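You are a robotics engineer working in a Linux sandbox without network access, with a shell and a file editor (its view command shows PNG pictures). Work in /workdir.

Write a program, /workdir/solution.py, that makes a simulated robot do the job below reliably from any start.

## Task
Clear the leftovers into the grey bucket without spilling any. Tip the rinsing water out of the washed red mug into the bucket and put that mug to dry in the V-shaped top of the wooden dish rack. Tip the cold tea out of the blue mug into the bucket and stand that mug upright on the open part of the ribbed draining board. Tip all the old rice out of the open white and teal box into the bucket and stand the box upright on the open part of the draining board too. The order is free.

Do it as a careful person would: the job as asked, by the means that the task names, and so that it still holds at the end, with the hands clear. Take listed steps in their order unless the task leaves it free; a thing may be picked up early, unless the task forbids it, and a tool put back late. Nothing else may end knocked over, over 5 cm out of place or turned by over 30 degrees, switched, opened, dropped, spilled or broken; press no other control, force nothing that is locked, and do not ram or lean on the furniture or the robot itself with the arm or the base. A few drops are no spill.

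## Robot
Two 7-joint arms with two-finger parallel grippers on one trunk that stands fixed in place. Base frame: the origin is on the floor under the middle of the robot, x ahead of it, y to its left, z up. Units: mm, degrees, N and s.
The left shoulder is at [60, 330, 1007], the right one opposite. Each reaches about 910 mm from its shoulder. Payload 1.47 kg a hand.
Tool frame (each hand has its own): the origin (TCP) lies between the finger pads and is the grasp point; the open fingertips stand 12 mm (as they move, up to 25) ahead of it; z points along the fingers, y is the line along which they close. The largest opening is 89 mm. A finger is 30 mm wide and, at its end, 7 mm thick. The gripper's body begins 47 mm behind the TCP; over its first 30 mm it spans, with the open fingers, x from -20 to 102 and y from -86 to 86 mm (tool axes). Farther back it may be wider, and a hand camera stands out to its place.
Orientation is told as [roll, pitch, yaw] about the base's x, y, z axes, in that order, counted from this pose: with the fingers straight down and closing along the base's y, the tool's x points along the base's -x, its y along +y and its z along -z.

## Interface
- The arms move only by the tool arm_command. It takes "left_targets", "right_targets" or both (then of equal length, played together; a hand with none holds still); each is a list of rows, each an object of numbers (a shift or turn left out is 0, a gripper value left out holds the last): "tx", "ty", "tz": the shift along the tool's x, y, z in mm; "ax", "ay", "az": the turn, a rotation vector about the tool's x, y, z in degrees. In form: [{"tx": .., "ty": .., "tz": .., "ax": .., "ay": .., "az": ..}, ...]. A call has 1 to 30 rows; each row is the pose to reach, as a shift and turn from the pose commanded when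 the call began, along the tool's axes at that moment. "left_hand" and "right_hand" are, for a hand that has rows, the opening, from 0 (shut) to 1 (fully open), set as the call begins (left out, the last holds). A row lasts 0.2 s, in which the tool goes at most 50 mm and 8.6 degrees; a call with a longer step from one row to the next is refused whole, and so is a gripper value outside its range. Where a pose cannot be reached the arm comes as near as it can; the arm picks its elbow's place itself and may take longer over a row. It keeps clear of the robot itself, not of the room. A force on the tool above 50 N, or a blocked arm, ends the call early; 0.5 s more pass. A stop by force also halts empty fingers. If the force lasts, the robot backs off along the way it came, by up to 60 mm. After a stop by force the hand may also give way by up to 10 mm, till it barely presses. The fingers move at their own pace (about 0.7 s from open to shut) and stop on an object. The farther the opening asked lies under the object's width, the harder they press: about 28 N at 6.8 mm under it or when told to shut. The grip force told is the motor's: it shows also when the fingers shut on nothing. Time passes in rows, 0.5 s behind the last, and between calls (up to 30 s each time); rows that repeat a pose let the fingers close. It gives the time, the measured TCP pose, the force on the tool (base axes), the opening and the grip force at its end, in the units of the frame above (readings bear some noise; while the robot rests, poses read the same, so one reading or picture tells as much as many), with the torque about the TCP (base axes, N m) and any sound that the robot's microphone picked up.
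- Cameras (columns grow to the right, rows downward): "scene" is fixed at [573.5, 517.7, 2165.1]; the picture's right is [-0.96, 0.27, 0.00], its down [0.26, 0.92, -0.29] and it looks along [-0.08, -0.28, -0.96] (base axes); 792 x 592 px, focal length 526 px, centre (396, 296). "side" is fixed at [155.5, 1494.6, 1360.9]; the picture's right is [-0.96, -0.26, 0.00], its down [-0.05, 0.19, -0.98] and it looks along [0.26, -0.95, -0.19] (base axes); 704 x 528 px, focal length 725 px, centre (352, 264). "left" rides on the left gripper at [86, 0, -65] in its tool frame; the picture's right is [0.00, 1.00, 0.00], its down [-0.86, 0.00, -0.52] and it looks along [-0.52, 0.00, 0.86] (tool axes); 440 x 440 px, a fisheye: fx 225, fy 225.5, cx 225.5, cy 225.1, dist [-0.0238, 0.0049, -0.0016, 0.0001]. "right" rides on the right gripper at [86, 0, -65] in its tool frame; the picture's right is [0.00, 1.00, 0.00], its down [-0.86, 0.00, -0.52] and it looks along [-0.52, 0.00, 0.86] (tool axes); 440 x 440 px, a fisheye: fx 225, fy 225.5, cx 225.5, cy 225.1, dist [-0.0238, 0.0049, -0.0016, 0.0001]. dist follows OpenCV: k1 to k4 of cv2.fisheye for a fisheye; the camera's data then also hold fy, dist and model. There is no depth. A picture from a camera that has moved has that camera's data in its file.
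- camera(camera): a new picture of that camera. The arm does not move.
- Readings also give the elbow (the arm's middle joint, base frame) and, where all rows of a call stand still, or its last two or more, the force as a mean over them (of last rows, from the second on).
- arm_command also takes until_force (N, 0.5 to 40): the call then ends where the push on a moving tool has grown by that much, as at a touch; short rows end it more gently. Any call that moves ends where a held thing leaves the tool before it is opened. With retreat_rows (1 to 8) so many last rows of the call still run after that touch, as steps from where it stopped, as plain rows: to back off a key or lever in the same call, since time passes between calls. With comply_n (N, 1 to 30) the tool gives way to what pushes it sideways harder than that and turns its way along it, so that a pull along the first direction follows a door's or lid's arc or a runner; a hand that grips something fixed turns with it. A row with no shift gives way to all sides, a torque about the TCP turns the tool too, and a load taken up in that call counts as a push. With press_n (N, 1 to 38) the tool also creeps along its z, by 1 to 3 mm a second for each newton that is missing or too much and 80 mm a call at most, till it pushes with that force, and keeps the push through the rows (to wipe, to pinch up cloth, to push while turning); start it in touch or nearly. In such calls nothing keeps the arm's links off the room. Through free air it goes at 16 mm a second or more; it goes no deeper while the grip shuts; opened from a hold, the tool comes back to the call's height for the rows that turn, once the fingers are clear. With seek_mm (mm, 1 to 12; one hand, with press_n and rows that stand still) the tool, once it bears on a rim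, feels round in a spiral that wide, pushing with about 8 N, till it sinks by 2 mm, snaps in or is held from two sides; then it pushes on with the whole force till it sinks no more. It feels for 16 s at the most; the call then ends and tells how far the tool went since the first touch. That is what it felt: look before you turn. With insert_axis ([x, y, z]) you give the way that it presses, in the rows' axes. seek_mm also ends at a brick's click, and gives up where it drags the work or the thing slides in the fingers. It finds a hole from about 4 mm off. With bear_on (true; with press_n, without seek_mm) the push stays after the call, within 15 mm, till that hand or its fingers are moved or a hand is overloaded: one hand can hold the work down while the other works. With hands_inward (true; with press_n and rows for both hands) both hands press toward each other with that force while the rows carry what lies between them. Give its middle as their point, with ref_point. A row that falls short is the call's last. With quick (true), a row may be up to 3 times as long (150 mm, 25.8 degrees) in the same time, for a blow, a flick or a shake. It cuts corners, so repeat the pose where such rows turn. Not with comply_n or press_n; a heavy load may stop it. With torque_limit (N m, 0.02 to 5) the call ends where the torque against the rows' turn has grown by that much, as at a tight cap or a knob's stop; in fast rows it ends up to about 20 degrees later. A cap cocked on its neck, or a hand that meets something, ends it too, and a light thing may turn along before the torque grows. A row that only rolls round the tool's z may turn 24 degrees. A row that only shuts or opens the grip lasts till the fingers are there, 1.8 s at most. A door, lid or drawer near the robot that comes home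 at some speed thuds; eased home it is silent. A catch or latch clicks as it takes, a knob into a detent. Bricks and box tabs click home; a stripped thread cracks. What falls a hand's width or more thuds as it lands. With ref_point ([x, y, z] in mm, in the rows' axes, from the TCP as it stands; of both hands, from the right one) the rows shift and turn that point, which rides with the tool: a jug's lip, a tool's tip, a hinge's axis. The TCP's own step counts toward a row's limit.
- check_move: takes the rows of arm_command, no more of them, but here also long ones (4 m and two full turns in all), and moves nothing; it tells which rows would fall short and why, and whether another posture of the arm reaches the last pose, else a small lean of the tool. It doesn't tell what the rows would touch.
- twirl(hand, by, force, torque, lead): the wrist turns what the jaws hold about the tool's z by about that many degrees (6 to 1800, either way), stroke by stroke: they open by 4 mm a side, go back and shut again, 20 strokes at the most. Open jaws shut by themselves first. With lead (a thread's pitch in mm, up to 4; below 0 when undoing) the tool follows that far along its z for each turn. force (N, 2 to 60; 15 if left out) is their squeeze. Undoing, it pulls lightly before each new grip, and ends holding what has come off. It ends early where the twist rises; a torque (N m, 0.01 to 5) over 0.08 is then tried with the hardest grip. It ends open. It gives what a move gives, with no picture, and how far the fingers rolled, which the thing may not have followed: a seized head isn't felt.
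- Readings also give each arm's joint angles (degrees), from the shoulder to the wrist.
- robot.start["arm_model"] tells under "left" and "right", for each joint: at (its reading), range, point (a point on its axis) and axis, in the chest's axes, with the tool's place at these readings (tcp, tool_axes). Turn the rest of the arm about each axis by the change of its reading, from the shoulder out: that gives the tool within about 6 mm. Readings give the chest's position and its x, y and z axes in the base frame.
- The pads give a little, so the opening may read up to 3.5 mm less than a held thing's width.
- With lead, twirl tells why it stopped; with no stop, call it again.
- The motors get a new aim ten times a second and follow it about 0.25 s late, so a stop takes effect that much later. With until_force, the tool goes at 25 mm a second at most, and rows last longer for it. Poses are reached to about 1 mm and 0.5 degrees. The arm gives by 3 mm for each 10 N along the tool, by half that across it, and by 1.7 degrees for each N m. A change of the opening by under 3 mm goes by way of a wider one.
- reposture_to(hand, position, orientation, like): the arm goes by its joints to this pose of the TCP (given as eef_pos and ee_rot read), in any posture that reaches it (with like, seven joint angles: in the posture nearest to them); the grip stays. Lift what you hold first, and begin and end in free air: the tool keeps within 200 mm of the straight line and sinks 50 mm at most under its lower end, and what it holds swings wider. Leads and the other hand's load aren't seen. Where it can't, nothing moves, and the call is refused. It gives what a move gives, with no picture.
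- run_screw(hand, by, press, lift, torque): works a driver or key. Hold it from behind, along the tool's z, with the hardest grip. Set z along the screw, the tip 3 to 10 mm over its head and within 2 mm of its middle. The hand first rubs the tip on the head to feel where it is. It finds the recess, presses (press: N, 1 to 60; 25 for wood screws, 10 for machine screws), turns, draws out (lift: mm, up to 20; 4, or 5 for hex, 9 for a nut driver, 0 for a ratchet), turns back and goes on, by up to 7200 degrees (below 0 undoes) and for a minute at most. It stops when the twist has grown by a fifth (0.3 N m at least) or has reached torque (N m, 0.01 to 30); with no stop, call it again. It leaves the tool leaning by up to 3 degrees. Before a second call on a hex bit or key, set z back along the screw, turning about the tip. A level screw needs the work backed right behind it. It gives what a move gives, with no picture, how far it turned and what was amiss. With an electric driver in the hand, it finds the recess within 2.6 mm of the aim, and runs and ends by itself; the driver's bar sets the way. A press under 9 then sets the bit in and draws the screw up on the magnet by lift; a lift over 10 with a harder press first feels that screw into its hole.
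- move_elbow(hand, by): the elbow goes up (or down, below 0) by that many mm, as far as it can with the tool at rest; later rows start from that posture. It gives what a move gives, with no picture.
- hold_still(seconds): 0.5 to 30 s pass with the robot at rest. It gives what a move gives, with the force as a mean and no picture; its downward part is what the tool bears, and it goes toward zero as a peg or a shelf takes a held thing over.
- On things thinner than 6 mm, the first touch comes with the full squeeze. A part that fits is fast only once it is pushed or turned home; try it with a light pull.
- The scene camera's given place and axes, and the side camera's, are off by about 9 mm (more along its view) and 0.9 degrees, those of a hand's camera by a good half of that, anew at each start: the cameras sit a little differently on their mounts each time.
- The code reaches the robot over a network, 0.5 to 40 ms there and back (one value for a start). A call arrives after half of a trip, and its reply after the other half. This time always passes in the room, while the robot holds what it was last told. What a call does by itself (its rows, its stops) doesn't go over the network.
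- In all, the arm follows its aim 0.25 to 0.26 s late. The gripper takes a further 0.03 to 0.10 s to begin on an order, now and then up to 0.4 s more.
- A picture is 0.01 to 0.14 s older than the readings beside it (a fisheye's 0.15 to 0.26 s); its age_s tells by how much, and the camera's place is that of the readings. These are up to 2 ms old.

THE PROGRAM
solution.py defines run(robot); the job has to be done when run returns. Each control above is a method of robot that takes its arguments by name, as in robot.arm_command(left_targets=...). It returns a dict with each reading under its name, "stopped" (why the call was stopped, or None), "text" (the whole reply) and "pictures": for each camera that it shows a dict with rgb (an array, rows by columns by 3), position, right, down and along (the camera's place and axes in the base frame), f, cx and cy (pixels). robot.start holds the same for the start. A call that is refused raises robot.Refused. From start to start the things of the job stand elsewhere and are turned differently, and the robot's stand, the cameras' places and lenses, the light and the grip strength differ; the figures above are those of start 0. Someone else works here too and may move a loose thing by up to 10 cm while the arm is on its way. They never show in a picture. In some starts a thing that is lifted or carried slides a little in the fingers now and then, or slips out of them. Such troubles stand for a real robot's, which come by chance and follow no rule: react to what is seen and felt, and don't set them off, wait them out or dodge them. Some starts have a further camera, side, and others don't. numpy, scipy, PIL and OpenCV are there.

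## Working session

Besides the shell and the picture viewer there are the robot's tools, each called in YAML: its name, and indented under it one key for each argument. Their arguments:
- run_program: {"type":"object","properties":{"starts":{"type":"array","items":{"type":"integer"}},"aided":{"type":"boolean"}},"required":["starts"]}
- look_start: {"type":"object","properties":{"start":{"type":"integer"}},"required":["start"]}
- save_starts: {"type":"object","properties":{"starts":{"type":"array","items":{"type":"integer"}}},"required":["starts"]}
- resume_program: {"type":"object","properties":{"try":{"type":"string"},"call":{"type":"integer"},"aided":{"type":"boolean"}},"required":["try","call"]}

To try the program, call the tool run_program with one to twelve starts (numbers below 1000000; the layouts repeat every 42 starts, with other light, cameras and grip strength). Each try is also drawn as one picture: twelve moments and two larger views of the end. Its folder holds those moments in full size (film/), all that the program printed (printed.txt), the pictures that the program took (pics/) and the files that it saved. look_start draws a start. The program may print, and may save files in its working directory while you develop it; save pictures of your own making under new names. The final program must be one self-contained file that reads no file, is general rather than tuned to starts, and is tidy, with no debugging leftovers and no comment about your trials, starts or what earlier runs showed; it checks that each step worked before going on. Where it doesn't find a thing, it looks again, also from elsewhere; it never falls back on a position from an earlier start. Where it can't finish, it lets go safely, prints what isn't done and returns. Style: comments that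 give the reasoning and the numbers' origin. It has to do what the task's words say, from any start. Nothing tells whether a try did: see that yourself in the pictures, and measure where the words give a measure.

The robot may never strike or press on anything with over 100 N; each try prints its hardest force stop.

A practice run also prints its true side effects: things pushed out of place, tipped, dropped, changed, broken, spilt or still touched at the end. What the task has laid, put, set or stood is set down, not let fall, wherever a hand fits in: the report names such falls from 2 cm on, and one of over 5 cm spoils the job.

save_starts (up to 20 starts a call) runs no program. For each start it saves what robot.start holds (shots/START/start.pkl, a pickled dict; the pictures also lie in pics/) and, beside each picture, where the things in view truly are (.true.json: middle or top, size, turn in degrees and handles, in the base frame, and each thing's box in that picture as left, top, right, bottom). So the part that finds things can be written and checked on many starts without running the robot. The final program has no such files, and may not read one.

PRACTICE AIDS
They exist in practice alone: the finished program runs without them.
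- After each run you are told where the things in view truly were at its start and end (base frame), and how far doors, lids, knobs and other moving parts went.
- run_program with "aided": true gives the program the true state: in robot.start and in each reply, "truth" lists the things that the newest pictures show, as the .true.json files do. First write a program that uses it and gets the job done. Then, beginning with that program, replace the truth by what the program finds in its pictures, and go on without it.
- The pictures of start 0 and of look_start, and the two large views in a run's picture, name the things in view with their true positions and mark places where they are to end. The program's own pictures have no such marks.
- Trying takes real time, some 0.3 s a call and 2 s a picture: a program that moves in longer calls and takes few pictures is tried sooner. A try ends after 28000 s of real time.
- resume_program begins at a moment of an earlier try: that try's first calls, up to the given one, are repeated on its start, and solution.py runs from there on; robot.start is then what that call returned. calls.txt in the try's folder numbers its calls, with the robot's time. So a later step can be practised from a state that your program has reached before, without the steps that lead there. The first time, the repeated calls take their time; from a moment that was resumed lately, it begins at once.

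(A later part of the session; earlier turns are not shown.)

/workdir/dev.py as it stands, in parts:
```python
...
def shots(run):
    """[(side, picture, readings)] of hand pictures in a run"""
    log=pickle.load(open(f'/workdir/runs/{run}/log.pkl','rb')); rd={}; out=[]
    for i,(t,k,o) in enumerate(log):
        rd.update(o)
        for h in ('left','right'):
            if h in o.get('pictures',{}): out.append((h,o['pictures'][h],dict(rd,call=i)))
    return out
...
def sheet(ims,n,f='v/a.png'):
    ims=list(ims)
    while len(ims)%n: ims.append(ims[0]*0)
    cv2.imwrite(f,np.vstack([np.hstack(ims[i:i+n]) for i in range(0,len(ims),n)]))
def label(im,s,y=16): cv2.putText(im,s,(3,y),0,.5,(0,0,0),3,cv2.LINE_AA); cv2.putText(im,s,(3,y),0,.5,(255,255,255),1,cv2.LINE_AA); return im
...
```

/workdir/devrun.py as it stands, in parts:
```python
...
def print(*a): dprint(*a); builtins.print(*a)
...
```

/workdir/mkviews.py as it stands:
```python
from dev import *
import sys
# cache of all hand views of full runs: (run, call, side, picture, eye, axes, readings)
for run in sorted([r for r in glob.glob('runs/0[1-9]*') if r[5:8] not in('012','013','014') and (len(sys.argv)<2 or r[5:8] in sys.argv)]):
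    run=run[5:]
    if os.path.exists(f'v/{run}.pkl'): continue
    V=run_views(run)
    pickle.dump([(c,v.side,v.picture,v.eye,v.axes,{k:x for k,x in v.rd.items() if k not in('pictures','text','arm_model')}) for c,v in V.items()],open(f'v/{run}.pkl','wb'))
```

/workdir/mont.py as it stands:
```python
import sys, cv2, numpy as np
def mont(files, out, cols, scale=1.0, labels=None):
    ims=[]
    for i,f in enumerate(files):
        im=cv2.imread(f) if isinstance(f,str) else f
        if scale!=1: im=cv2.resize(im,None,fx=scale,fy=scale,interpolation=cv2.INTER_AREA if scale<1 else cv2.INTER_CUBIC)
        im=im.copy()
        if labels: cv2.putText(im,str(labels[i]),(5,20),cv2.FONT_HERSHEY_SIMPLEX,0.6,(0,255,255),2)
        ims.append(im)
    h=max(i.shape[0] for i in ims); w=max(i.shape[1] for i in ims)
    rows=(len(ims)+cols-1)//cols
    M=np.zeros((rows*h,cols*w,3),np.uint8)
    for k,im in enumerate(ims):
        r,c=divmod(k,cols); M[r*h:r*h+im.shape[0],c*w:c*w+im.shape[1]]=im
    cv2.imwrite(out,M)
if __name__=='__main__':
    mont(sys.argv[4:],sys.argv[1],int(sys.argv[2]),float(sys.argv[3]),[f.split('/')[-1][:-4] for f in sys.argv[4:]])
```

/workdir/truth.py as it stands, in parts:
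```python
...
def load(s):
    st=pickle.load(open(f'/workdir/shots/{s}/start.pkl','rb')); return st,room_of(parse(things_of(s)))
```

run_program:
  starts: [158,163,161,200,205,203,136,130,131,162]
  aided: true

```text
start 158: the program ran to its end; ended at 489 s after 225 calls; force stops 0; side effects: none; picture: runs/027_start158/film.png
truly, at the start (base frame, mm): mug middle [606.0, -99.0, 952.0], turned 0.0 degrees; bucket middle [597.0, 191.0, 869.0], turned -90.0 degrees; dish rack top [674.0, -379.0, 1056.0], turned 94.0 degrees; mug middle [352.0, 650.0, 951.0], turned -173.0 degrees; draining board top [595.0, -115.0, 905.0], turned -90.0 degrees; fragrant rice box middle [470.0, 602.0, 989.0], turned -72.0 degrees; bucket handle middle [465.0, 191.0, 975.0], turned to 93.0 degrees (shut 93.0, open -93.0); tap spout middle [764.0, 40.0, 1160.0], turned to -0.0 degrees (shut 0.0, open 40.0)
truly, at the end (base frame, mm): mug middle [634.0, -382.0, 1112.0], turned 81.0 degrees; bucket middle [597.0, 191.0, 869.0], turned -90.0 degrees; dish rack top [674.0, -379.0, 1056.0], turned 94.0 degrees; mug middle [502.0, -64.0, 951.0], turned 165.0 degrees; draining board top [595.0, -115.0, 905.0], turned -90.0 degrees; fragrant rice box middle [639.0, -147.0, 990.0], turned 165.0 degrees; bucket handle middle [465.0, 191.0, 975.0], turned to 93.0 degrees (shut 93.0, open -93.0)
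truly, parts that move: bucket handle turns from 93 (shut) to -93 (open) degrees: 93 at the start, 93 to 93 on the way, 93 at the end; tap spout turns from 0 (shut) to 40 (open) degrees: -0 at the start, -0 to -0 on the way, -0 at the end; dish rack wing turns from 72 (shut) to 0 (open) degrees: -0 at the start, -0 to -0 on the way, -0 at the end; tap lever turns from 0 (shut) to 30 (open) degrees: 0 at the start, 0 to 0 on the way, 0 at the end; tap heat collar turns from 0 (shut) to 70 (open) degrees: 0 at the start, 0 to 0 on the way, 0 at the end; cup shelf turns from 85 (shut) to 0 (open) degrees: -0 at the start, -0 to -0 on the way, -0 at the end; soap dispenser pump slides from 0 (shut) to 13 (open) mm: -0 at the start, -0 to -0 on the way, -0 at the end
The rice box has moved in the fingers.
The red mug is emptied and in its place.
The blue mug is emptied and in its place.
The rice box is emptied and in its place.

start 163: the program ran to its end; ended at 475 s after 213 calls; force stops 0; side effects: none; picture: runs/027_start163/film.png
truly, at the start (base frame, mm): mug middle [582.0, -152.0, 952.0], turned -49.0 degrees; bucket middle [547.0, 141.0, 869.0], turned -90.0 degrees; dish rack top [619.0, -421.0, 1056.0], turned 91.0 degrees; mug middle [383.0, 541.0, 951.0], turned -83.0 degrees; draining board top [545.0, -165.0, 905.0], turned -90.0 degrees; fragrant rice box middle [539.0, 580.0, 989.0], turned 79.0 degrees; bucket handle middle [415.0, 141.0, 975.0], turned to 93.0 degrees (shut 93.0, open -93.0); dish rack wing middle [615.0, -431.0, 1040.0], turned to -0.0 degrees (shut 72.0, open 0.0); dish rack middle [619.0, -413.0, 1049.0], turned 91.0 degrees; cup shelf middle [617.0, -564.0, 965.0], turned to -0.0 degrees (shut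 85.0, open 0.0)
truly, at the end (base frame, mm): mug middle [542.0, -426.0, 1111.0], turned -84.0 degrees; bucket middle [547.0, 141.0, 869.0], turned -90.0 degrees; dish rack top [619.0, -421.0, 1056.0], turned 91.0 degrees; mug middle [598.0, -176.0, 952.0], turned 150.0 degrees; draining board top [545.0, -165.0, 905.0], turned -90.0 degrees; fragrant rice box middle [470.0, -167.0, 990.0], turned -90.0 degrees; bucket handle middle [415.0, 141.0, 975.0], turned to 93.0 degrees (shut 93.0, open -93.0)
truly, parts that move: bucket handle turns from 93 (shut) to -93 (open) degrees: 93 at the start, 93 to 93 on the way, 93 at the end; dish rack wing turns from 72 (shut) to 0 (open) degrees: -0 at the start, -0 to -0 on the way, -0 at the end; cup shelf turns from 85 (shut) to 0 (open) degrees: -0 at the start, -0 to -0 on the way, -0 at the end; soap dispenser pump slides from 0 (shut) to 13 (open) mm: -0 at the start, -0 to -0 on the way, -0 at the end; tap spout turns from 0 (shut) to 40 (open) degrees: -0 at the start, -0 to -0 on the way, -0 at the end; tap lever turns from 0 (shut) to 30 (open) degrees: 0 at the start, 0 to 0 on the way, 0 at the end; tap heat collar turns from 0 (shut) to 70 (open) degrees: 0 at the start, 0 to 0 on the way, 0 at the end; pepper mill head turns from 0 (shut) to 360 (open) degrees: -0 at the start, -0 to -0 on the way, -0 at the end
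The red mug is emptied and in its place.
The blue mug is emptied and in its place.
The rice box is emptied and in its place.

start 161: the program ran to its end; ended at 439 s after 198 calls; force stops 0; side effects: none; picture: runs/027_start161/film.png
truly, at the start (base frame, mm): mug middle [573.0, -273.0, 953.0], turned -114.0 degrees; bucket middle [497.0, 91.0, 869.0], turned -90.0 degrees; dish rack top [571.0, -511.0, 1056.0], turned -90.0 degrees; mug middle [333.0, 501.0, 951.0], turned 6.0 degrees; draining board top [495.0, -215.0, 905.0], turned -90.0 degrees; fragrant rice box middle [501.0, 474.0, 989.0], turned -158.0 degrees; tap spout middle [664.0, -60.0, 1160.0], turned to -0.0 degrees (shut 0.0, open 40.0); bucket handle middle [364.0, 91.0, 975.0], turned to 93.0 degrees (shut 93.0, open -93.0); tap lever middle [681.0, -41.0, 1010.0], turned to 0.0 degrees (shut 0.0, open 30.0); cup shelf middle [579.0, -368.0, 965.0], turned to 0.2 degrees (shut 85.0, open 0.0); tap heat collar middle [681.0, -72.0, 975.0], turned to 0.0 degrees (shut 0.0, open 70.0)
truly, at the end (base frame, mm): mug middle [500.0, -506.0, 1112.0], turned -56.0 degrees; bucket middle [497.0, 91.0, 869.0], turned -90.0 degrees; dish rack top [571.0, -511.0, 1056.0], turned -90.0 degrees; mug middle [580.0, -234.0, 952.0], turned -19.0 degrees; draining board top [495.0, -215.0, 905.0], turned -90.0 degrees; fragrant rice box middle [434.0, -196.0, 989.0], turned 90.0 degrees; teaspoon middle [400.0, 635.0, 911.0], turned 5.0 degrees; soap dispenser pump middle [540.0, 680.0, 1062.0], slid to -0.0 (shut 0.0, open 13.0)
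truly, parts that move: tap spout turns from 0 (shut) to 40 (open) degrees: -0 at the start, -0 to -0 on the way, -0 at the end; bucket handle turns from 93 (shut) to -93 (open) degrees: 93 at the start, 93 to 93 on the way, 93 at the end; tap lever turns from 0 (shut) to 30 (open) degrees: 0 at the start, 0 to 0 on the way, 0 at the end; cup shelf turns from 85 (shut) to 0 (open) degrees: 0.2 at the start, -0 to 0.2 on the way, -0 at the end; tap heat collar turns from 0 (shut) to 70 (open) degrees: 0 at the start, 0 to 0 on the way, 0 at the end; soap dispenser pump slides from 0 (shut) to 13 (open) mm: -0 at the start, -0 to -0 on the way, -0 at the end; dish rack wing turns from 72 (shut) to 0 (open) degrees: -0 at the start, -0 to -0 on the way, -0 at the end; pepper mill head turns from 0 (shut) to 360 (open) degrees: -0 at the start, -0 to -0 on the way, -0 at the end
The red mug is emptied and in its place.
The blue mug is emptied and in its place.
The rice box is emptied and in its place.

start 200: the program ran to its end; ended at 474 s after 218 calls; force stops 0; side effects: none; picture: runs/027_start200/film.png
truly, at the start (base frame, mm): mug middle [606.0, -99.0, 952.0], turned 0.0 degrees; bucket middle [597.0, 191.0, 869.0], turned -90.0 degrees; dish rack top [674.0, -379.0, 1056.0], turned 94.0 degrees; mug middle [352.0, 650.0, 951.0], turned -173.0 degrees; draining board top [595.0, -115.0, 905.0], turned -90.0 degrees; fragrant rice box middle [470.0, 602.0, 989.0], turned -72.0 degrees; bucket handle middle [465.0, 191.0, 975.0], turned to 93.0 degrees (shut 93.0, open -93.0)
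truly, at the end (base frame, mm): mug middle [633.0, -381.0, 1112.0], turned 84.0 degrees; bucket middle [597.0, 191.0, 869.0], turned -90.0 degrees; dish rack top [674.0, -379.0, 1056.0], turned 94.0 degrees; mug middle [519.0, -80.0, 952.0], turned -180.0 degrees; draining board top [595.0, -115.0, 905.0], turned -90.0 degrees; fragrant rice box middle [648.0, -142.0, 990.0], turned 165.0 degrees; bucket handle middle [465.0, 191.0, 975.0], turned to 93.0 degrees (shut 93.0, open -93.0)
truly, parts that move: bucket handle turns from 93 (shut) to -93 (open) degrees: 93 at the start, 93 to 93 on the way, 93 at the end; tap spout turns from 0 (shut) to 40 (open) degrees: -0 at the start, -0 to -0 on the way, -0 at the end; dish rack wing turns from 72 (shut) to 0 (open) degrees: -0 at the start, -0 to -0 on the way, -0 at the end; tap lever turns from 0 (shut) to 30 (open) degrees: 0 at the start, 0 to 0 on the way, 0 at the end; tap heat collar turns from 0 (shut) to 70 (open) degrees: 0 at the start, 0 to 0 on the way, 0 at the end; cup shelf turns from 85 (shut) to 0 (open) degrees: -0 at the start, -0 to -0 on the way, -0 at the end; soap dispenser pump slides from 0 (shut) to 13 (open) mm: -0 at the start, -0 to -0 on the way, -0 at the end; pepper mill head turns from 0 (shut) to 360 (open) degrees: -0 at the start, -0 to -0 on the way, -0 at the end
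The red mug is emptied and in its place.
The blue mug is emptied and in its place.
The rice box is emptied and in its place.

start 205: the program ran to its end; ended at 482 s after 217 calls; force stops 0; side effects: none; picture: runs/027_start205/film.png
truly, at the start (base frame, mm): mug middle [582.0, -152.0, 952.0], turned -49.0 degrees; bucket middle [547.0, 141.0, 869.0], turned -90.0 degrees; dish rack top [619.0, -421.0, 1056.0], turned 91.0 degrees; mug middle [383.0, 541.0, 951.0], turned -83.0 degrees; draining board top [545.0, -165.0, 905.0], turned -90.0 degrees; fragrant rice box middle [539.0, 580.0, 989.0], turned 79.0 degrees; bucket handle middle [415.0, 141.0, 975.0], turned to 93.0 degrees (shut 93.0, open -93.0); tap spout middle [714.0, -9.0, 1160.0], turned to -0.0 degrees (shut 0.0, open 40.0); tap lever middle [731.0, 9.0, 1010.0], turned to 0.0 degrees (shut 0.0, open 30.0); tap heat collar middle [731.0, -22.0, 975.0], turned to 0.0 degrees (shut 0.0, open 70.0)
truly, at the end (base frame, mm): mug middle [549.0, -424.0, 1112.0], turned 61.0 degrees; bucket middle [547.0, 141.0, 869.0], turned -90.0 degrees; dish rack top [619.0, -421.0, 1056.0], turned 91.0 degrees; mug middle [600.0, -172.0, 952.0], turned 151.0 degrees; draining board top [545.0, -165.0, 905.0], turned -90.0 degrees; fragrant rice box middle [472.0, -165.0, 990.0], turned -90.0 degrees; bucket handle middle [415.0, 141.0, 975.0], turned to 93.0 degrees (shut 93.0, open -93.0)
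truly, parts that move: bucket handle turns from 93 (shut) to -93 (open) degrees: 93 at the start, 93 to 93 on the way, 93 at the end; tap spout turns from 0 (shut) to 40 (open) degrees: -0 at the start, -0 to -0 on the way, -0 at the end; tap lever turns from 0 (shut) to 30 (open) degrees: 0 at the start, 0 to 0 on the way, 0 at the end; tap heat collar turns from 0 (shut) to 70 (open) degrees: 0 at the start, 0 to 0 on the way, 0 at the end; soap dispenser pump slides from 0 (shut) to 13 (open) mm: -0 at the start, -0 to -0 on the way, -0 at the end; dish rack wing turns from 72 (shut) to 0 (open) degrees: -0 at the start, -0 to -0 on the way, -0 at the end; pepper mill head turns from 0 (shut) to 360 (open) degrees: -0 at the start, -0 to -0 on the way, -0 at the end; cup shelf turns from 85 (shut) to 0 (open) degrees: -0 at the start, -0 to -0 on the way, -0 at the end
The red mug is emptied and in its place.
The blue mug is emptied and in its place.
The rice box is emptied and in its place.

start 203: the program ran to its end; ended at 819 s after 468 calls; force stops 0; side effects: tea mug tipped; spilled 49 ml or g; spilled 49 ml, and the words allow no drop; something was spilt; picture: runs/027_start203/film.png
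truly, at the start (base frame, mm): mug middle [573.0, -273.0, 953.0], turned -114.0 degrees; bucket middle [497.0, 91.0, 869.0], turned -90.0 degrees; dish rack top [571.0, -511.0, 1056.0], turned -90.0 degrees; mug middle [333.0, 501.0, 951.0], turned 6.0 degrees; draining board top [495.0, -215.0, 905.0], turned -90.0 degrees; fragrant rice box middle [501.0, 474.0, 989.0], turned -158.0 degrees; bucket handle middle [364.0, 91.0, 975.0], turned to 93.0 degrees (shut 93.0, open -93.0); tap spout middle [664.0, -60.0, 1160.0], turned to -0.0 degrees (shut 0.0, open 40.0); small whisk middle [651.0, 432.0, 1004.0], turned -69.0 degrees; tap lever middle [681.0, -41.0, 1010.0], turned to 0.0 degrees (shut 0.0, open 30.0); table spoon middle [651.0, 443.0, 990.0], turned 129.0 degrees
truly, at the end (base frame, mm): mug middle [556.0, -500.0, 1110.0], turned 86.0 degrees; bucket middle [497.0, 91.0, 869.0], turned -90.0 degrees; dish rack top [571.0, -511.0, 1056.0], turned -90.0 degrees; mug middle [420.0, 483.0, 935.0], turned -11.0 degrees; draining board top [495.0, -215.0, 905.0], turned -90.0 degrees; fragrant rice box middle [563.0, -219.0, 990.0], turned 105.0 degrees; teaspoon middle [400.0, 635.0, 911.0], turned 5.0 degrees; soap dispenser pump middle [540.0, 680.0, 1062.0], slid to -0.0 (shut 0.0, open 13.0)
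truly, parts that move: bucket handle turns from 93 (shut) to -93 (open) degrees: 93 at the start, 93 to 93 on the way, 93 at the end; tap spout turns from 0 (shut) to 40 (open) degrees: -0 at the start, -0 to -0 on the way, -0 at the end; tap lever turns from 0 (shut) to 30 (open) degrees: 0 at the start, 0 to 0 on the way, 0 at the end; soap dispenser pump slides from 0 (shut) to 13 (open) mm: -0 at the start, -0 to -0 on the way, -0 at the end; pepper mill head turns from 0 (shut) to 360 (open) degrees: -0 at the start, -0 to -0 on the way, -0 at the end; tap heat collar turns from 0 (shut) to 70 (open) degrees: 0 at the start, 0 to 0 on the way, 0 at the end; cup shelf turns from 85 (shut) to 0 (open) degrees: 0.2 at the start, 0.1 to 0.2 on the way, 0.1 at the end; dish rack wing turns from 72 (shut) to 0 (open) degrees: -0 at the start, -0 to -0 on the way, -0 at the end
Stopped with the blue mug: stopped in row 13 (left hand): the held thing left the tool; the commanded pose is now the measured one
The rice box has moved in the fingers.
The red mug is emptied and in its place.
The blue mug is not emptied.
The rice box is emptied and in its place.

start 136: the program ran to its end; ended at 487 s after 224 calls; force stops 0; side effects: none; picture: runs/027_start136/film.png
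truly, at the start (base frame, mm): mug middle [587.0, -211.0, 953.0], turned -76.0 degrees; bucket middle [547.0, 141.0, 869.0], turned -90.0 degrees; dish rack top [621.0, -461.0, 1056.0], turned -90.0 degrees; mug middle [338.0, 514.0, 951.0], turned -104.0 degrees; draining board top [545.0, -165.0, 905.0], turned -90.0 degrees; fragrant rice box middle [450.0, 587.0, 989.0], turned -78.0 degrees; bucket handle middle [414.0, 141.0, 975.0], turned to 93.0 degrees (shut 93.0, open -93.0); tap spout middle [714.0, -10.0, 1160.0], turned to -0.0 degrees (shut 0.0, open 40.0)
truly, at the end (base frame, mm): mug middle [540.0, -461.0, 1110.0], turned -89.0 degrees; bucket middle [547.0, 141.0, 869.0], turned -90.0 degrees; dish rack top [621.0, -461.0, 1056.0], turned -90.0 degrees; mug middle [599.0, -176.0, 952.0], turned 152.0 degrees; draining board top [545.0, -165.0, 905.0], turned -90.0 degrees; fragrant rice box middle [470.0, -149.0, 989.0], turned 90.0 degrees; bucket handle middle [415.0, 141.0, 975.0], turned to 93.0 degrees (shut 93.0, open -93.0)
truly, parts that move: bucket handle turns from 93 (shut) to -93 (open) degrees: 93 at the start, 93 to 93 on the way, 93 at the end; tap spout turns from 0 (shut) to 40 (open) degrees: -0 at the start, -0 to -0 on the way, -0 at the end; soap dispenser pump slides from 0 (shut) to 13 (open) mm: -0 at the start, -0 to -0 on the way, -0 at the end; cup shelf turns from 85 (shut) to 0 (open) degrees: -0 at the start, -0 to -0 on the way, -0 at the end; dish rack wing turns from 72 (shut) to 0 (open) degrees: -0 at the start, -0 to -0 on the way, -0 at the end; tap lever turns from 0 (shut) to 30 (open) degrees: 0 at the start, 0 to 0 on the way, 0 at the end; tap heat collar turns from 0 (shut) to 70 (open) degrees: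 0 at the start, 0 to 0 on the way, 0 at the end; pepper mill head turns from 0 (shut) to 360 (open) degrees: -0 at the start, -0 to -0 on the way, -0 at the end
The red mug has moved in the fingers.
The red mug has moved in the fingers.
The red mug is emptied and in its place.
The blue mug is emptied and in its place.
The rice box is emptied and in its place.

start 130: the program ran to its end; ended at 466 s after 211 calls; force stops 0; side effects: none; picture: runs/027_start130/film.png
truly, at the start (base frame, mm): mug middle [467.0, -155.0, 952.0], turned -124.0 degrees; bucket middle [497.0, 191.0, 869.0], turned -90.0 degrees; dish rack top [557.0, -408.0, 1056.0], turned -93.0 degrees; mug middle [342.0, 605.0, 951.0], turned 19.0 degrees; draining board top [495.0, -115.0, 905.0], turned -90.0 degrees; fragrant rice box middle [471.0, 615.0, 989.0], turned -84.0 degrees; bucket handle middle [365.0, 191.0, 975.0], turned to 93.0 degrees (shut 93.0, open -93.0); tap spout middle [664.0, 40.0, 1160.0], turned to -0.0 degrees (shut 0.0, open 40.0); tap lever middle [681.0, 59.0, 1010.0], turned to 0.0 degrees (shut 0.0, open 30.0)
truly, at the end (base frame, mm): mug middle [544.0, -404.0, 1112.0], turned -79.0 degrees; bucket middle [497.0, 191.0, 869.0], turned -90.0 degrees; dish rack top [557.0, -408.0, 1056.0], turned -93.0 degrees; mug middle [579.0, -139.0, 952.0], turned -31.0 degrees; draining board top [495.0, -115.0, 905.0], turned -90.0 degrees; fragrant rice box middle [436.0, -99.0, 989.0], turned 105.0 degrees; bucket handle middle [365.0, 191.0, 975.0], turned to 93.0 degrees (shut 93.0, open -93.0); dish rack middle [557.0, -416.0, 1049.0], turned -93.0 degrees; dish rack wing middle [563.0, -398.0, 1040.0], turned to -0.0 degrees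 (shut 72.0, open 0.0)
truly, parts that move: bucket handle turns from 93 (shut) to -93 (open) degrees: 93 at the start, 93 to 93 on the way, 93 at the end; tap spout turns from 0 (shut) to 40 (open) degrees: -0 at the start, -0 to -0 on the way, -0 at the end; tap lever turns from 0 (shut) to 30 (open) degrees: 0 at the start, 0 to 0 on the way, 0 at the end; soap dispenser pump slides from 0 (shut) to 13 (open) mm: -0 at the start, -0 to -0 on the way, -0 at the end; cup shelf turns from 85 (shut) to 0 (open) degrees: -0 at the start, -0 to -0 on the way, -0 at the end; tap heat collar turns from 0 (shut) to 70 (open) degrees: 0 at the start, 0 to 0 on the way, 0 at the end; dish rack wing turns from 72 (shut) to 0 (open) degrees: -0 at the start, -0 to -0 on the way, -0 at the end; pepper mill head turns from 0 (shut) to 360 (open) degrees: -0 at the start, -0 to -0 on the way, -0 at the end
The red mug is emptied and in its place.
The blue mug is emptied and in its place.
The rice box is emptied and in its place.

start 131: the program ran to its end; ended at 473 s after 215 calls; force stops 0; side effects: none; picture: runs/027_start131/film.png
truly, at the start (base frame, mm): mug middle [669.0, -185.0, 953.0], turned -34.0 degrees; bucket middle [597.0, 191.0, 869.0], turned -90.0 degrees; dish rack top [671.0, -411.0, 1056.0], turned -90.0 degrees; mug middle [421.0, 535.0, 951.0], turned 99.0 degrees; draining board top [595.0, -115.0, 905.0], turned -90.0 degrees; fragrant rice box middle [548.0, 567.0, 989.0], turned -133.0 degrees; tap spout middle [764.0, 40.0, 1160.0], turned to -0.0 degrees (shut 0.0, open 40.0); bucket handle middle [465.0, 191.0, 975.0], turned to 93.0 degrees (shut 93.0, open -93.0); tap lever middle [781.0, 59.0, 1010.0],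 turned to 0.0 degrees (shut 0.0, open 30.0); cup shelf middle [679.0, -268.0, 965.0], turned to -0.0 degrees (shut 85.0, open 0.0); tap heat collar middle [781.0, 28.0, 975.0], turned to 0.0 degrees (shut 0.0, open 70.0)
truly, at the end (base frame, mm): mug middle [621.0, -399.0, 1110.0], turned 87.0 degrees; bucket middle [597.0, 191.0, 869.0], turned -90.0 degrees; dish rack top [671.0, -411.0, 1056.0], turned -90.0 degrees; mug middle [679.0, -127.0, 952.0], turned 10.0 degrees; draining board top [595.0, -115.0, 905.0], turned -90.0 degrees; fragrant rice box middle [550.0, -51.0, 989.0], turned 180.0 degrees; bucket handle middle [465.0, 191.0, 975.0], turned to 93.0 degrees (shut 93.0, open -93.0)
truly, parts that move: tap spout turns from 0 (shut) to 40 (open) degrees: -0 at the start, -0 to -0 on the way, -0 at the end; bucket handle turns from 93 (shut) to -93 (open) degrees: 93 at the start, 93 to 93 on the way, 93 at the end; tap lever turns from 0 (shut) to 30 (open) degrees: 0 at the start, 0 to 0 on the way, 0 at the end; cup shelf turns from 85 (shut) to 0 (open) degrees: -0 at the start, -0 to -0 on the way, -0 at the end; tap heat collar turns from 0 (shut) to 70 (open) degrees: 0 at the start, 0 to 0 on the way, 0 at the end; dish rack wing turns from 72 (shut) to 0 (open) degrees: -0 at the start, -0 to -0 on the way, -0 at the end; soap dispenser pump slides from 0 (shut) to 13 (open) mm: -0 at the start, -0 to -0 on the way, -0 at the end
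The red mug has moved in the fingers.
The rice box has moved in the fingers.
The red mug is emptied and in its place.
The blue mug is emptied and in its place.
The rice box is emptied and in its place.

start 162: the program ran to its end; ended at 425 s after 195 calls; force stops 0; side effects: none; picture: runs/027_start162/film.png
truly, at the start (base frame, mm): mug middle [564.0, -208.0, 952.0], turned 142.0 degrees; bucket middle [597.0, 91.0, 869.0], turned -90.0 degrees; dish rack top [566.0, -463.0, 1059.0], turned -100.0 degrees; mug middle [444.0, 464.0, 951.0], turned -124.0 degrees; draining board top [595.0, -215.0, 905.0], turned -90.0 degrees; fragrant rice box middle [597.0, 512.0, 989.0], turned -131.0 degrees; dish rack middle [564.0, -471.0, 1052.0], turned -100.0 degrees; bucket handle middle [465.0, 91.0, 975.0], turned to 93.0 degrees (shut 93.0, open -93.0); dish rack wing middle [572.0, -454.0, 1043.0], turned to -0.0 degrees (shut 72.0, open 0.0); cup shelf middle [597.0, -323.0, 968.0], turned to -0.0 degrees (shut 85.0, open 0.0)
truly, at the end (base frame, mm): mug middle [500.0, -433.0, 1113.0], turned 69.0 degrees; bucket middle [597.0, 91.0, 869.0], turned -90.0 degrees; dish rack top [566.0, -463.0, 1059.0], turned -100.0 degrees; mug middle [650.0, -189.0, 952.0], turned 135.0 degrees; draining board top [595.0, -215.0, 905.0], turned -90.0 degrees; fragrant rice box middle [540.0, -177.0, 989.0], turned 150.0 degrees; dish rack middle [564.0, -471.0, 1052.0], turned -100.0 degrees; dish rack wing middle [572.0, -454.0, 1043.0], turned to -0.0 degrees (shut 72.0, open 0.0)
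truly, parts that move: bucket handle turns from 93 (shut) to -93 (open) degrees: 93 at the start, 93 to 93 on the way, 93 at the end; dish rack wing turns from 72 (shut) to 0 (open) degrees: -0 at the start, -0 to -0 on the way, -0 at the end; cup shelf turns from 85 (shut) to 0 (open) degrees: -0 at the start, -0 to -0 on the way, -0 at the end; soap dispenser pump slides from 0 (shut) to 13 (open) mm: -0 at the start, -0 to -0 on the way, -0 at the end; tap spout turns from 0 (shut) to 40 (open) degrees: -0 at the start, -0 to -0 on the way, -0 at the end; tap lever turns from 0 (shut) to 30 (open) degrees: 0 at the start, 0 to 0 on the way, 0 at the end; tap heat collar turns from 0 (shut) to 70 (open) degrees: 0 at the start, 0 to 0 on the way, 0 at the end; pepper mill head turns from 0 (shut) to 360 (open) degrees: -0 at the start, -0 to -0 on the way, -0 at the end
Stopped with the blue mug: stopped in row 6 (left hand): the held thing left the tool; the commanded pose is now the measured one
The rice box has moved in the fingers.
The red mug is emptied and in its place.
The blue mug is emptied and in its place.
The rice box is emptied and in its place.
```

```bash
cd /workdir; cat lg.py; grep -n "" runs/027_start203/dev.txt | sed -n 18,60p | cut -c1-220; echo; grep -n -B8 -A8 "Stopped" runs/027_start162/dev.txt | cut -c1-220
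```

```text
import sys,re
run,a,b=sys.argv[1],int(sys.argv[2]),int(sys.argv[3]); on=a==0
for l in open(f'runs/{run}/dev.txt'):
    m=re.match(r'\s*(?:\[\w+\] )?(\d+) ',l)
    if m: on=a<=int(m[1])<=b
    if on and not re.search(r' (shift \[|track )',l):
        l=re.sub(r"', '",",",l); l=re.sub(r' +',' ',l).replace('. ',' ').replace('.]',']').replace('[ ','[').replace("'",""); l=re.sub(r' L \[.*','',l)
        print(l.rstrip()[:150])
18:67 t117 find red mug (538.8,-178.7,-144.0) 0.37 0.42 0.12
19:67 t117 plan red mug [ 46.   0.   7.  76. 210.] 0.29 ['take', 'unseat', 'lift', 'to_bucket', 'tip', 'to_rack', 'lay']
20:73 t132 find red mug (540.5,-178.7,-147.0) 0.30 1.01 0.94
21:77 t143 stage unseat 88.7 77.0
22:79 t144 hold [ 46.    0.    5.1  74.3 207. ] 0.41 0.41 0.41
23:80 t148 stage lift 88.7 77.0
24:82 t149 hold [ 45.8   0.    5.5  74.9 207. ] 0.42 0.42 0.42
25:83 t155 stage to_bucket 88.7 77.0
26:85 t156 hold [ 46.5   0.    5.7  74.1 207. ] 0.42 0.42 0.42
27:85 t156 track [8.9 3.1 0. ] 0.47 0.52
28:89 t172 stage tip 88.7 77.0
29:91 t173 hold [ 47.1   0.    7.6  76.9 207. ] 0.43 0.43 0.43
30:92 t178 weight 3.15
31:94 t187 stage to_rack 88.7 77.0
32:96 t188 hold [ 45.5   0.    5.9  75.9 207. ] 0.44 0.44 0.44
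33:96 t188 track [-0.1  3.8  0.5] 0.40 0.43
34:99 t202 down [0.3 0.3 3.2] 88.7 77.0
35:101 t203 hold [ 45.4   0.    6.1  76.2 207. ] 0.46 0.46 0.46
36:  [moved] 103 red [ 556. -498. 1119.] 90.0 90 -> [ 556. -500. 1110.] 86.0 89 L [224.7, 445.3, 1219.0] R [528.3, -506.0, 1108.6]
37:107 t214 lying [-17.5   0.4 190.    1.1] 0.37
38:112 t224 plan blue mug [46.  0.  4. 76. 15.] 0.32 ['take', 'unseat', 'lift', 'to_bucket', 'tip', 'right', 'to_board', 'stand']
39:119 t239 find blue mug (317.5,497.2,4.5) 0.34 0.38 0.37
40:119 t239 replan ('take', 'unseat', 'lift', 'to_bucket', 'tip', 'right', 'to_board', 'stand') 0.51
41:123 t255 stage unseat 79.4 88.9
42:125 t256 hold [46.   0.   2.5 74.7 13.5] 0.51 0.51 0.51
43:126 t261 stage lift 79.4 88.9
44:128 t262 hold [46.2  0.   2.5 74.6 13.5] 0.51 0.51 0.51
45:  [moved] 129 fragrant rice box [501. 474. 989.] -158.0 0 -> [507. 478. 989.] -161.0 0 L [414.2, 269.4, 1116.4] R [232.4, -301.2, 1285.5]
46:  [moved] 129 blue [ 333.  500. 1089.] 6.0 0 -> [390. 489. 948.] -11.0 89 L [414.2, 269.4, 1116.4] R [232.4, -301.2, 1285.5]
47:  [stopped] 129 arm_command stopped in row 13 (left hand): the held thing left the tool; the commanded pose is now the measured one
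48:  [sound] 129 heard: thud
49:Stopped with the blue mug: stopped in row 13 (left hand): the held thing left the tool; the commanded pose is now the measured one
50:137 t281 find blue mug (302.2,330.6,28.5) 0.11 0.00 0.00
51:141 t285 find blue mug (373.0,246.6,-130.5) 0.08 0.00 0.00
52:151 t302 find blue mug (408.9,131.6,-133.5) 0.10 0.01 0.00
53:154 t305 find blue mug (377.9,503.4,-19.5) 0.17 1.13 0.28
54:158 t310 find blue mug (376.2,498.6,-9.0) 0.14 2.33 0.98
55:167 t322 find blue mug (382.2,497.3,-4.5) 0.16 2.72 0.48
56:172 t329 find blue mug (686.6,-0.2,-90.0) 0.13 0.00 0.00
57:176 t335 find blue mug (436.3,-67.3,-84.0) 0.07 0.00 0.00
58:182 t344 find blue mug (366.3,-4.5,-31.5) 0.10 0.00 0.00
59:186 t349 find blue mug (373.9,504.7,-4.5) 0.16 1.31 0.49
60:190 t354 find blue mug (376.6,502.9,-12.0) 0.14 2.48 1.08

23-77 t139 track [-1.   4.8 -0.4] 0.39 0.41
24-80 t152 down [-0.2 -0.5  9.4] 88.7 78.9
25-82 t153 hold [ 42.5   0.    6.4  79.8 220. ] 0.46 0.46 0.46
26-  [moved] 84 red [ 500. -429. 1120.] 75.0 87 -> [ 500. -433. 1113.] 69.0 85 L [225.4, 445.3, 1218.5] R [465.7, -434.4, 1114.2]
27-88 t164 lying [-73.7  -2.6 198.5  -2.6] 0.38
28-93 t175 plan blue mug [ 46.   0.   4.  76. 180.] 0.31 ['take', 'unseat', 'lift', 'to_bucket', 'tip', 'right', 'to_board', 'stand']
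29-98 t190 find blue mug (456.0,480.4,-124.5) 0.32 0.96 0.94
30-  [stopped] 102 arm_command stopped in row 6 (left hand): the held thing left the tool; the commanded pose is now the measured one
31:Stopped with the blue mug: stopped in row 6 (left hand): the held thing left the tool; the commanded pose is now the measured one
32-107 t209 find blue mug (459.9,479.5,-135.0) 0.35 0.92 0.92
33-107 t209 plan blue mug [ 46.   0.   4.  76. 180.] 0.43 ['take', 'unseat', 'lift', 'to_bucket', 'tip', 'right', 'to_board', 'stand']
34-110 t220 find blue mug (458.7,479.5,-133.5) 0.34 0.94 0.92
35-114 t230 stage unseat 77.6 88.5
36-116 t232 hold [ 46.4   0.    3.8  75.9 181.5] 0.49 0.49 0.49
37-117 t236 stage lift 77.6 88.5
38-119 t237 hold [ 46.5   0.    3.8  75.9 181.5] 0.48 0.48 0.48
39-120 t244 stage to_bucket 77.6 88.5
```

```bash
cd /workdir && grep -l "left the tool" runs/*/dev.txt runs/*/printed.txt 2>/dev/null | sort -u; grep -n -B3 -A4 "left the tool" runs/0[12]*/dev.txt | grep -v "^--" | cut -c1-230 | head -90
```

```text
runs/011_start11/dev.txt
runs/011_start11/printed.txt
runs/015_start11/dev.txt
runs/015_start11/printed.txt
runs/018_start25/dev.txt
runs/018_start25/printed.txt
runs/019_start27/dev.txt
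runs/019_start27/printed.txt
runs/020_start630013/dev.txt
runs/020_start630013/printed.txt
runs/021_start43/dev.txt
runs/021_start43/printed.txt
runs/022_start29425/dev.txt
runs/022_start29425/printed.txt
runs/022_start840017/dev.txt
runs/022_start840017/printed.txt
runs/022_start8414/dev.txt
runs/022_start8414/printed.txt
runs/027_start162/dev.txt
runs/027_start162/printed.txt
runs/027_start203/dev.txt
runs/027_start203/printed.txt
runs/011_start11/dev.txt-46-149 t331 bucket (540.6,81.8,0.0) 0.07
runs/011_start11/dev.txt-47-  [moved] 150 bucket [532.  92. 888.] 1.0 13 -> [525. 126. 869.] 0.0 0 L [475.1, 162.2, 1171.1] R [258.3, -294.9, 1219.1]
runs/011_start11/dev.txt-48-  [moved] 150 fragrant rice box [ 449.  205. 1099.] -17.0 39 -> [348. 426. 997.] 31.0 30 L [475.1, 162.2, 1171.1] R [258.3, -294.9, 1219.1]
runs/011_start11/dev.txt:49:  [stopped] 150 arm_command stopped in row 4 (left hand): the held thing left the tool; the commanded pose is now the measured one
runs/011_start11/dev.txt:50:Stopped with the rice box: stopped in row 4 (left hand): the held thing left the tool; the commanded pose is now the measured one
runs/011_start11/dev.txt-51-  [moved] 151 fragrant rice box [348. 426. 997.] 31.0 30 -> [316. 485. 931.] 28.0 93 L [475.2, 162.2, 1171.1] R [258.3, -295.0, 1219.1]
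runs/011_start11/dev.txt-52-158 t345 find rice box (599.6,348.5,32.2) 0.38
runs/011_start11/dev.txt-53-158 t345 plan rice box [ 62.   0.  30. 139.   0.] 0.20 ['take', 'lift', 'to_bucket', 'tip', 'right', 'to_board', 'stand']
runs/011_start11/dev.txt-54-162 t351 find rice box (661.9,444.0,35.4) 0.35
runs/015_start11/dev.txt-38-111 t262 replan ('shift', 'stand') None
runs/015_start11/dev.txt-39-111 t262 replan ('lift', 'shift', 'stand') 1.97
runs/015_start11/dev.txt-40-  [moved] 112 red [ 475. -126.  954.] -23.0 2 -> [ 472. -129.  952.] -23.0 1 L [225.4, 445.1, 1219.1] R [462.1, -121.0, 1107.9]
runs/015_start11/dev.txt:41:  [stopped] 112 arm_command stopped in row 9 (right hand): the held thing left the tool; the commanded pose is now the measured one
runs/015_start11/dev.txt:42:Stopped with the red mug: stopped in row 9 (right hand): the held thing left the tool; the commanded pose is now the measured one
runs/015_start11/dev.txt-43-120 t278 find red mug (456.4,-118.0,-24.0) 0.23 0.90 0.90
runs/015_start11/dev.txt-44-120 t278 plan red mug [  0.   0.   0.  73. 200.] 0.49 ['take', 'hoist', 'shift', 'stand']
runs/015_start11/dev.txt-45-124 t304 find red mug (455.5,-121.1,-22.5) 0.36 0.70 0.25
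runs/015_start11/dev.txt-46-128 t314 stage hoist 88.9 78.4
runs/018_start25/dev.txt-11-47 t84 stage unseat 89.1 78.1
runs/018_start25/dev.txt-12-49 t86 hold [ 46.3   0.    7.2  75.  157. ] 0.35 0.35 0.35
runs/018_start25/dev.txt-13-  [moved] 50 red [ 483. -148. 1000.] 136.0 1 -> [ 495. -145.  951.] 131.0 1 L [226.1, 445.2, 1218.7] R [489.9, -159.1, 1107.5]
runs/018_start25/dev.txt:14:  [stopped] 50 arm_command stopped in row 8 (right hand): the held thing left the tool; the commanded pose is now the measured one
runs/018_start25/dev.txt:15:Stopped with the red mug: stopped in row 8 (right hand): the held thing left the tool; the commanded pose is now the measured one
runs/018_start25/dev.txt-16-55 t98 find red mug (510.9,-157.0,133.5) 0.25 0.97 0.91
runs/018_start25/dev.txt-17-55 t98 plan red mug [ 46.   0.   7.  76. 140.] 0.27 ['take', 'unseat', 'lift', 'to_bucket', 'tip', 'to_rack', 'lay']
runs/018_start25/dev.txt-18-59 t110 find red mug (508.8,-157.3,132.0) 0.27 1.03 0.99
runs/018_start25/dev.txt-19-63 t121 stage unseat 89.1 79.2
runs/019_start27/dev.txt-8-39 t38 find rice box (528.3,645.4,135.0) 0.58
runs/019_start27/dev.txt-9-39 t38 plan red mug [  0.   0.   0.  73. 180.] 0.18 ['take', 'unseat', 'hoist', 'shift', 'stand']
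runs/019_start27/dev.txt-10-46 t76 find red mug (517.4,-96.6,-82.5) 0.35 0.58 0.12
runs/019_start27/dev.txt:11:  [stopped] 50 arm_command stopped in row 6 (right hand): the held thing left the tool; the commanded pose is now the measured one
runs/019_start27/dev.txt:12:Stopped with the red mug: stopped in row 6 (right hand): the held thing left the tool; the commanded pose is now the measured one
runs/019_start27/dev.txt-13-55 t94 find red mug (515.0,-93.0,-82.5) 0.32 0.56 0.37
runs/019_start27/dev.txt-14-55 t94 plan red mug [  0.   0.   0.  73. 180.] 0.31 ['take', 'unseat', 'hoist', 'shift', 'stand']
runs/019_start27/dev.txt-15-58 t114 find red mug (514.7,-92.2,-82.5) 0.35 0.52 0.09
runs/019_start27/dev.txt-16-62 t125 stage unseat 88.6 77.4
runs/020_start630013/dev.txt-41-118 t235 lying [-75.4   6.8 189.8   0.4] 0.41
runs/020_start630013/dev.txt-42-124 t248 plan blue mug [46.  0.  4. 76. 30.] 0.30 ['take', 'unseat', 'lift', 'to_bucket', 'tip', 'right', 'to_board', 'stand']
runs/020_start630013/dev.txt-43-129 t262 find blue mug (321.2,503.9,12.0) 0.35 0.48 0.48
runs/020_start630013/dev.txt:44:  [stopped] 133 arm_command stopped in row 6 (left hand): the held thing left the tool; the commanded pose is now the measured one
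runs/020_start630013/dev.txt:45:Stopped with the blue mug: stopped in row 6 (left hand): the held thing left the tool; the commanded pose is now the measured one
runs/020_start630013/dev.txt-46-138 t281 find blue mug (313.5,505.2,7.5) 0.37 0.57 0.57
runs/020_start630013/dev.txt-47-138 t281 plan blue mug [46.  0.  4. 76. 30.] 0.43 ['take', 'unseat', 'lift', 'to_bucket', 'tip', 'right', 'to_board', 'stand']
runs/020_start630013/dev.txt-48-141 t292 find blue mug (313.0,504.7,9.0) 0.34 0.49 0.49
runs/020_start630013/dev.txt-49-145 t303 stage unseat 78.5 88.8
runs/021_start43/dev.txt-46-126 t252 stage unseat 79.1 88.9
runs/021_start43/dev.txt-47-128 t253 hold [46.5  0.   4.  76.4 42. ] 0.50 0.50 0.50
runs/021_start43/dev.txt-48-  [moved] 129 blue [ 265.  417. 1000.] -164.0 1 -> [278. 410. 951.] -149.0 0 L [285.0, 419.3, 1115.3] R [257.9, -295.0, 1219.1]
runs/021_start43/dev.txt:49:  [stopped] 129 arm_command stopped in row 9 (left hand): the held thing left the tool; the commanded pose is now the measured one
runs/021_start43/dev.txt:50:Stopped with the blue mug: stopped in row 9 (left hand): the held thing left the tool; the commanded pose is now the measured one
runs/021_start43/dev.txt-51-137 t269 find blue mug (295.9,422.7,-148.5) 0.34 0.95 0.65
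runs/021_start43/dev.txt-52-137 t269 plan blue mug [ 46.   0.   4.  76. 140.] 0.12 ['take', 'unseat', 'lift', 'to_bucket', 'tip', 'right', 'to_board', 'stand']
runs/021_start43/dev.txt-53-142 t280 find blue mug (292.8,421.0,-148.5) 0.36 0.90 0.90
runs/021_start43/dev.txt-54-146 t290 stage unseat 79.2 88.9
runs/022_start29425/dev.txt-26-78 t151 lying [-50.    7.9 194.    1.9] 0.39
runs/022_start29425/dev.txt-27-84 t162 plan blue mug [ 46.   0.   4.  76. 220.] 0.10 ['take', 'unseat', 'lift', 'to_bucket', 'tip', 'right', 'to_board', 'stand']
runs/022_start29425/dev.txt-28-88 t176 find blue mug (384.1,432.0,-165.0) 0.32 0.91 0.91
runs/022_start29425/dev.txt:29:  [stopped] 92 arm_command stopped in row 6 (left hand): the held thing left the tool; the commanded pose is now the measured one
runs/022_start29425/dev.txt:30:Stopped with the blue mug: stopped in row 6 (left hand): the held thing left the tool; the commanded pose is now the measured one
runs/022_start29425/dev.txt-31-97 t196 find blue mug (395.4,432.9,-157.5) 0.36 0.97 0.97
runs/022_start29425/dev.txt-32-97 t196 plan blue mug [ 46.   0.   4.  76. 220.] 0.21 ['take', 'unseat', 'lift', 'to_bucket', 'tip', 'right', 'to_board', 'stand']
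runs/022_start29425/dev.txt-33-100 t206 find blue mug (393.7,433.9,-157.5) 0.34 0.92 0.92
runs/022_start29425/dev.txt-34-104 t216 stage unseat 79.2 88.7
runs/022_start840017/dev.txt-28-94 t175 find red mug (549.2,-80.8,-160.5) 0.34 1.04 0.89
runs/022_start840017/dev.txt-29-98 t185 stage unseat 89.0 78.7
runs/022_start840017/dev.txt-30-100 t186 hold [ 45.    0.    6.6  74.5 200. ] 0.44 0.44 0.44
runs/022_start840017/dev.txt:31:  [stopped] 101 arm_command stopped in row 9 (right hand): the held thing left the tool; the commanded pose is now the measured one
runs/022_start840017/dev.txt:32:Stopped with the red mug: stopped in row 9 (right hand): the held thing left the tool; the commanded pose is now the measured one
runs/022_start840017/dev.txt-33-108 t201 find red mug (605.7,-177.8,-171.0) 0.19 1.52 0.47
runs/022_start840017/dev.txt-34-108 t201 plan red mug [ 0. 90. 37. 75.  0.] -0.84 ['take', 'unseat', 'hoist', 'shift', 'stand']
runs/022_start840017/dev.txt-35-114 t227 find red mug (543.1,-176.7,-12.0) 0.20 1.63 0.97
runs/022_start840017/dev.txt-36-The red mug is not where it was.
runs/022_start8414/dev.txt-18-61 t111 find red mug (549.7,-166.2,90.0) 0.36 1.19 0.76
runs/022_start8414/dev.txt-19-61 t111 plan red mug [ 46.   0.   7.  76. 180.] 0.13 ['take', 'unseat', 'lift', 'to_bucket', 'tip', 'to_rack', 'lay']
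runs/022_start8414/dev.txt-20-69 t126 find red mug (549.8,-166.2,90.0) 0.29 0.96 0.89
runs/022_start8414/dev.txt:21:  [stopped] 73 arm_command stopped in row 6 (right hand): the held thing left the tool; the commanded pose is now the measured one
runs/022_start8414/dev.txt:22:Stopped with the red mug: stopped in row 6 (right hand): the held thing left the tool; the commanded pose is now the measured one
runs/022_start8414/dev.txt-23-78 t146 find red mug (552.1,-179.2,90.0) 0.26 1.00 0.87
runs/022_start8414/dev.txt-24-78 t146 plan red mug [ 46.   0.   7.  76. 180.] 0.21 ['take', 'unseat', 'lift', 'to_bucket', 'tip', 'to_rack', 'lay']
runs/022_start8414/dev.txt-25-81 t154 find red mug (552.1,-179.5,90.0) 0.32 0.96 0.89
runs/022_start8414/dev.txt-26-85 t165 stage unseat 88.9 77.0
runs/027_start162/dev.txt-27-88 t164 lying [-73.7  -2.6 198.5  -2.6] 0.38
runs/027_start162/dev.txt-28-93 t175 plan blue mug [ 46.   0.   4.  76. 180.] 0.31 ['take', 'unseat', 'lift', 'to_bucket', 'tip', 'right', 'to_board', 'stand']
runs/027_start162/dev.txt-29-98 t190 find blue mug (456.0,480.4,-124.5) 0.32 0.96 0.94
runs/027_start162/dev.txt:30:  [stopped] 102 arm_command stopped in row 6 (left hand): the held thing left the tool; the commanded pose is now the measured one
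runs/027_start162/dev.txt:31:Stopped with the blue mug: stopped in row 6 (left hand): the held thing left the tool; the commanded pose is now the measured one
runs/027_start162/dev.txt-32-107 t209 find blue mug (459.9,479.5,-135.0) 0.35 0.92 0.92
runs/027_start162/dev.txt-33-107 t209 plan blue mug [ 46.   0.   4.  76. 180.] 0.43 ['take', 'unseat', 'lift', 'to_bucket', 'tip', 'right', 'to_board', 'stand']
runs/027_start162/dev.txt-34-110 t220 find blue mug (458.7,479.5,-133.5) 0.34 0.94 0.92
runs/027_start162/dev.txt-35-114 t230 stage unseat 77.6 88.5
```

```bash
cd /workdir && sed -n 1,17p runs/027_start203/dev.txt | cut -c1-160; python3 - <<'E'
from dev import *
log=pickle.load(open('runs/027_start203/log.pkl','rb'))
for i in range(121,131):
    t,k,o=log[i]; print(i,t,len(k.get('left_targets',[])),o.get('time_s'),o.get('left_eef_pos'),o.get('left_ee_rot'),o.get('left_force'),o.get('left_grip_width'),o.get('left_grip_force'))
k=log[129][1]; print([[round(r[c]) for c in ('tx','ty','tz','ax','ay','az')] for r in k['left_targets']]); print(log[129][2]['text'][:600])
S={rd['call']:p for h,p,rd in shots('027_start203')}
sheet([label(cv2.cvtColor(np.asarray(S[c]['rgb']),cv2.COLOR_RGB2BGR).copy(),str(c)) for c in (119,128,137,154)],4)
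E
```

```text
41 t40 shift [-0.9  4.2  0.6] 0.64
41 t40 shift [ 3.3 -3.2  5.8] 0.73
41 t40 sink (259.7,356.1,-0.4) 0.79
41 t40 bucket (491.7,88.3,0.0) 0.43
41 t40 rack (571.6,-513.3,-1.5) 0.55
41 t40 find red mug (582.9,-257.7,-117.0) 0.51 5.78 2.58
41 t40 find blue mug (320.1,498.9,6.0) 0.43 1.89 1.72
41 t40 find rice box (505.6,470.2,23.0) 0.48
41 t40 plan red mug [  0.   0.   0.  73. 160.] 0.05 ['take', 'unseat', 'hoist', 'shift', 'stand']
47 t76 find red mug (580.4,-256.9,-115.5) 0.39 0.47 0.12
52 t88 stage unseat 88.7 78.8
54 t90 hold [  0.3   0.    0.   70.9 161.5] 0.37 0.37 0.37
54 t90 stage hoist 88.7 78.8
56 t93 hold [  0.3   0.    0.   70.9 161.5] 0.37 0.37 0.37
58 t99 stage shift 88.7 78.8
60 t100 hold [  1.2   0.   -0.6  71.5 161.5] 0.38 0.38 0.38
62 t109 down [ 0.1  0.7 -0.5] 88.7 78.8
121 arm_command 20 251.9 [313.5, 498.7, 980.0] [-0.1, 46.0, 170.9] [0.7, -0.2, 0.5] 88.7 0.1
122 arm_command 5 253.6 [313.3, 499.1, 980.2] [0.3, 46.1, 171.2] [-0.5, -0.6, -0.3] 79.4 28.2
123 arm_command 6 255.4 [314.0, 496.9, 1029.4] [-0.2, 45.9, 170.9] [-0.4, 0.3, -3.7] 79.4 28.5
124 hold_still 0 256.5 [313.9, 496.9, 1029.3] [-0.3, 45.9, 170.9] [-0.1, 0.4, -3.3] 79.4 27.6
125 camera 0 None None None None None None
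126 arm_command 9 260.8 [313.8, 498.2, 1118.3] [0.5, 46.0, 171.4] [0.1, 1.1, -3.7] 79.4 27.7
127 hold_still 0 261.9 [313.8, 498.2, 1118.2] [0.5, 45.9, 171.4] [-0.1, 0.8, -3.2] 79.4 27.6
128 camera 0 None None None None None None
129 arm_command 21 266.9 [414.2, 269.4, 1116.4] [-0.1, 45.8, 130.2] [1.0, -0.7, -0.8] 0.0 22.4
130 arm_command 5 269.0 [413.4, 270.9, 1116.3] [-0.1, 45.8, 130.3] [0.1, 0.8, -0.4] 88.9 0.2
[[1, 3, 1, 0, 0, 1], [4, 10, 5, -1, 0, 2], [10, 22, 10, -3, 0, 3], [16, 38, 18, -5, 0, 5], [25, 56, 26, -8, 0, 8], [34, 78, 37, -11, 0, 11], [45, 102, 48, -14, 0, 14], [56, 127, 60, -18, 0, 17], [68, 153, 72, -21, 0, 21], [80, 180, 85, -25, 0, 25], [92, 207, 97, -29, 0, 28], [104, 233, 110, -33, 0, 32], [115, 258, 121, -36, 0, 35], [126, 282, 133, -39, 0, 39], [135, 303, 143, -42, 0, 41], [144, 322, 151, -45, 0, 44], [151, 337, 159, -47, 0, 46], [156, 349, 164, -49, 0, 48], [159, 357, 168, -50, 0, 49], [161, 359, 169, -50, 0, 49], [161, 359, 169, -50, 0, 49]]
time_s: 266.9
left_eef_pos: [414.2, 269.4, 1116.4]
left_ee_rot: [-0.1, 45.8, 130.2]
left_force: [1.0, -0.7, -0.8]
left_torque: [0.05, 0.02, 0.06]
left_grip_width: 0.0
left_grip_force: 22.4
left_joint angles: [-91.6, -70.0, 34.2, 138.9, 80.0, 120.8, -99.7]
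left_elbow: [94.1, 69.3, 1149.0]
right_eef_pos: [232.4, -301.2, 1285.5]
right_ee_rot: [-0.1, 26.9, -170.0]
right_force: [0.6, -1.2, -1.1]
right_torque: [0.14, 0.05, 0.04]
right_grip_width: 88.9
right_grip_force: 0.0
right_joint angles: [10.0, -59.8, -0.1, 111.8, 0.1, 101.1, -0.2]
right_elbow: [-161.7, -367.9, 1203.5]
left joints allow a turn 
```

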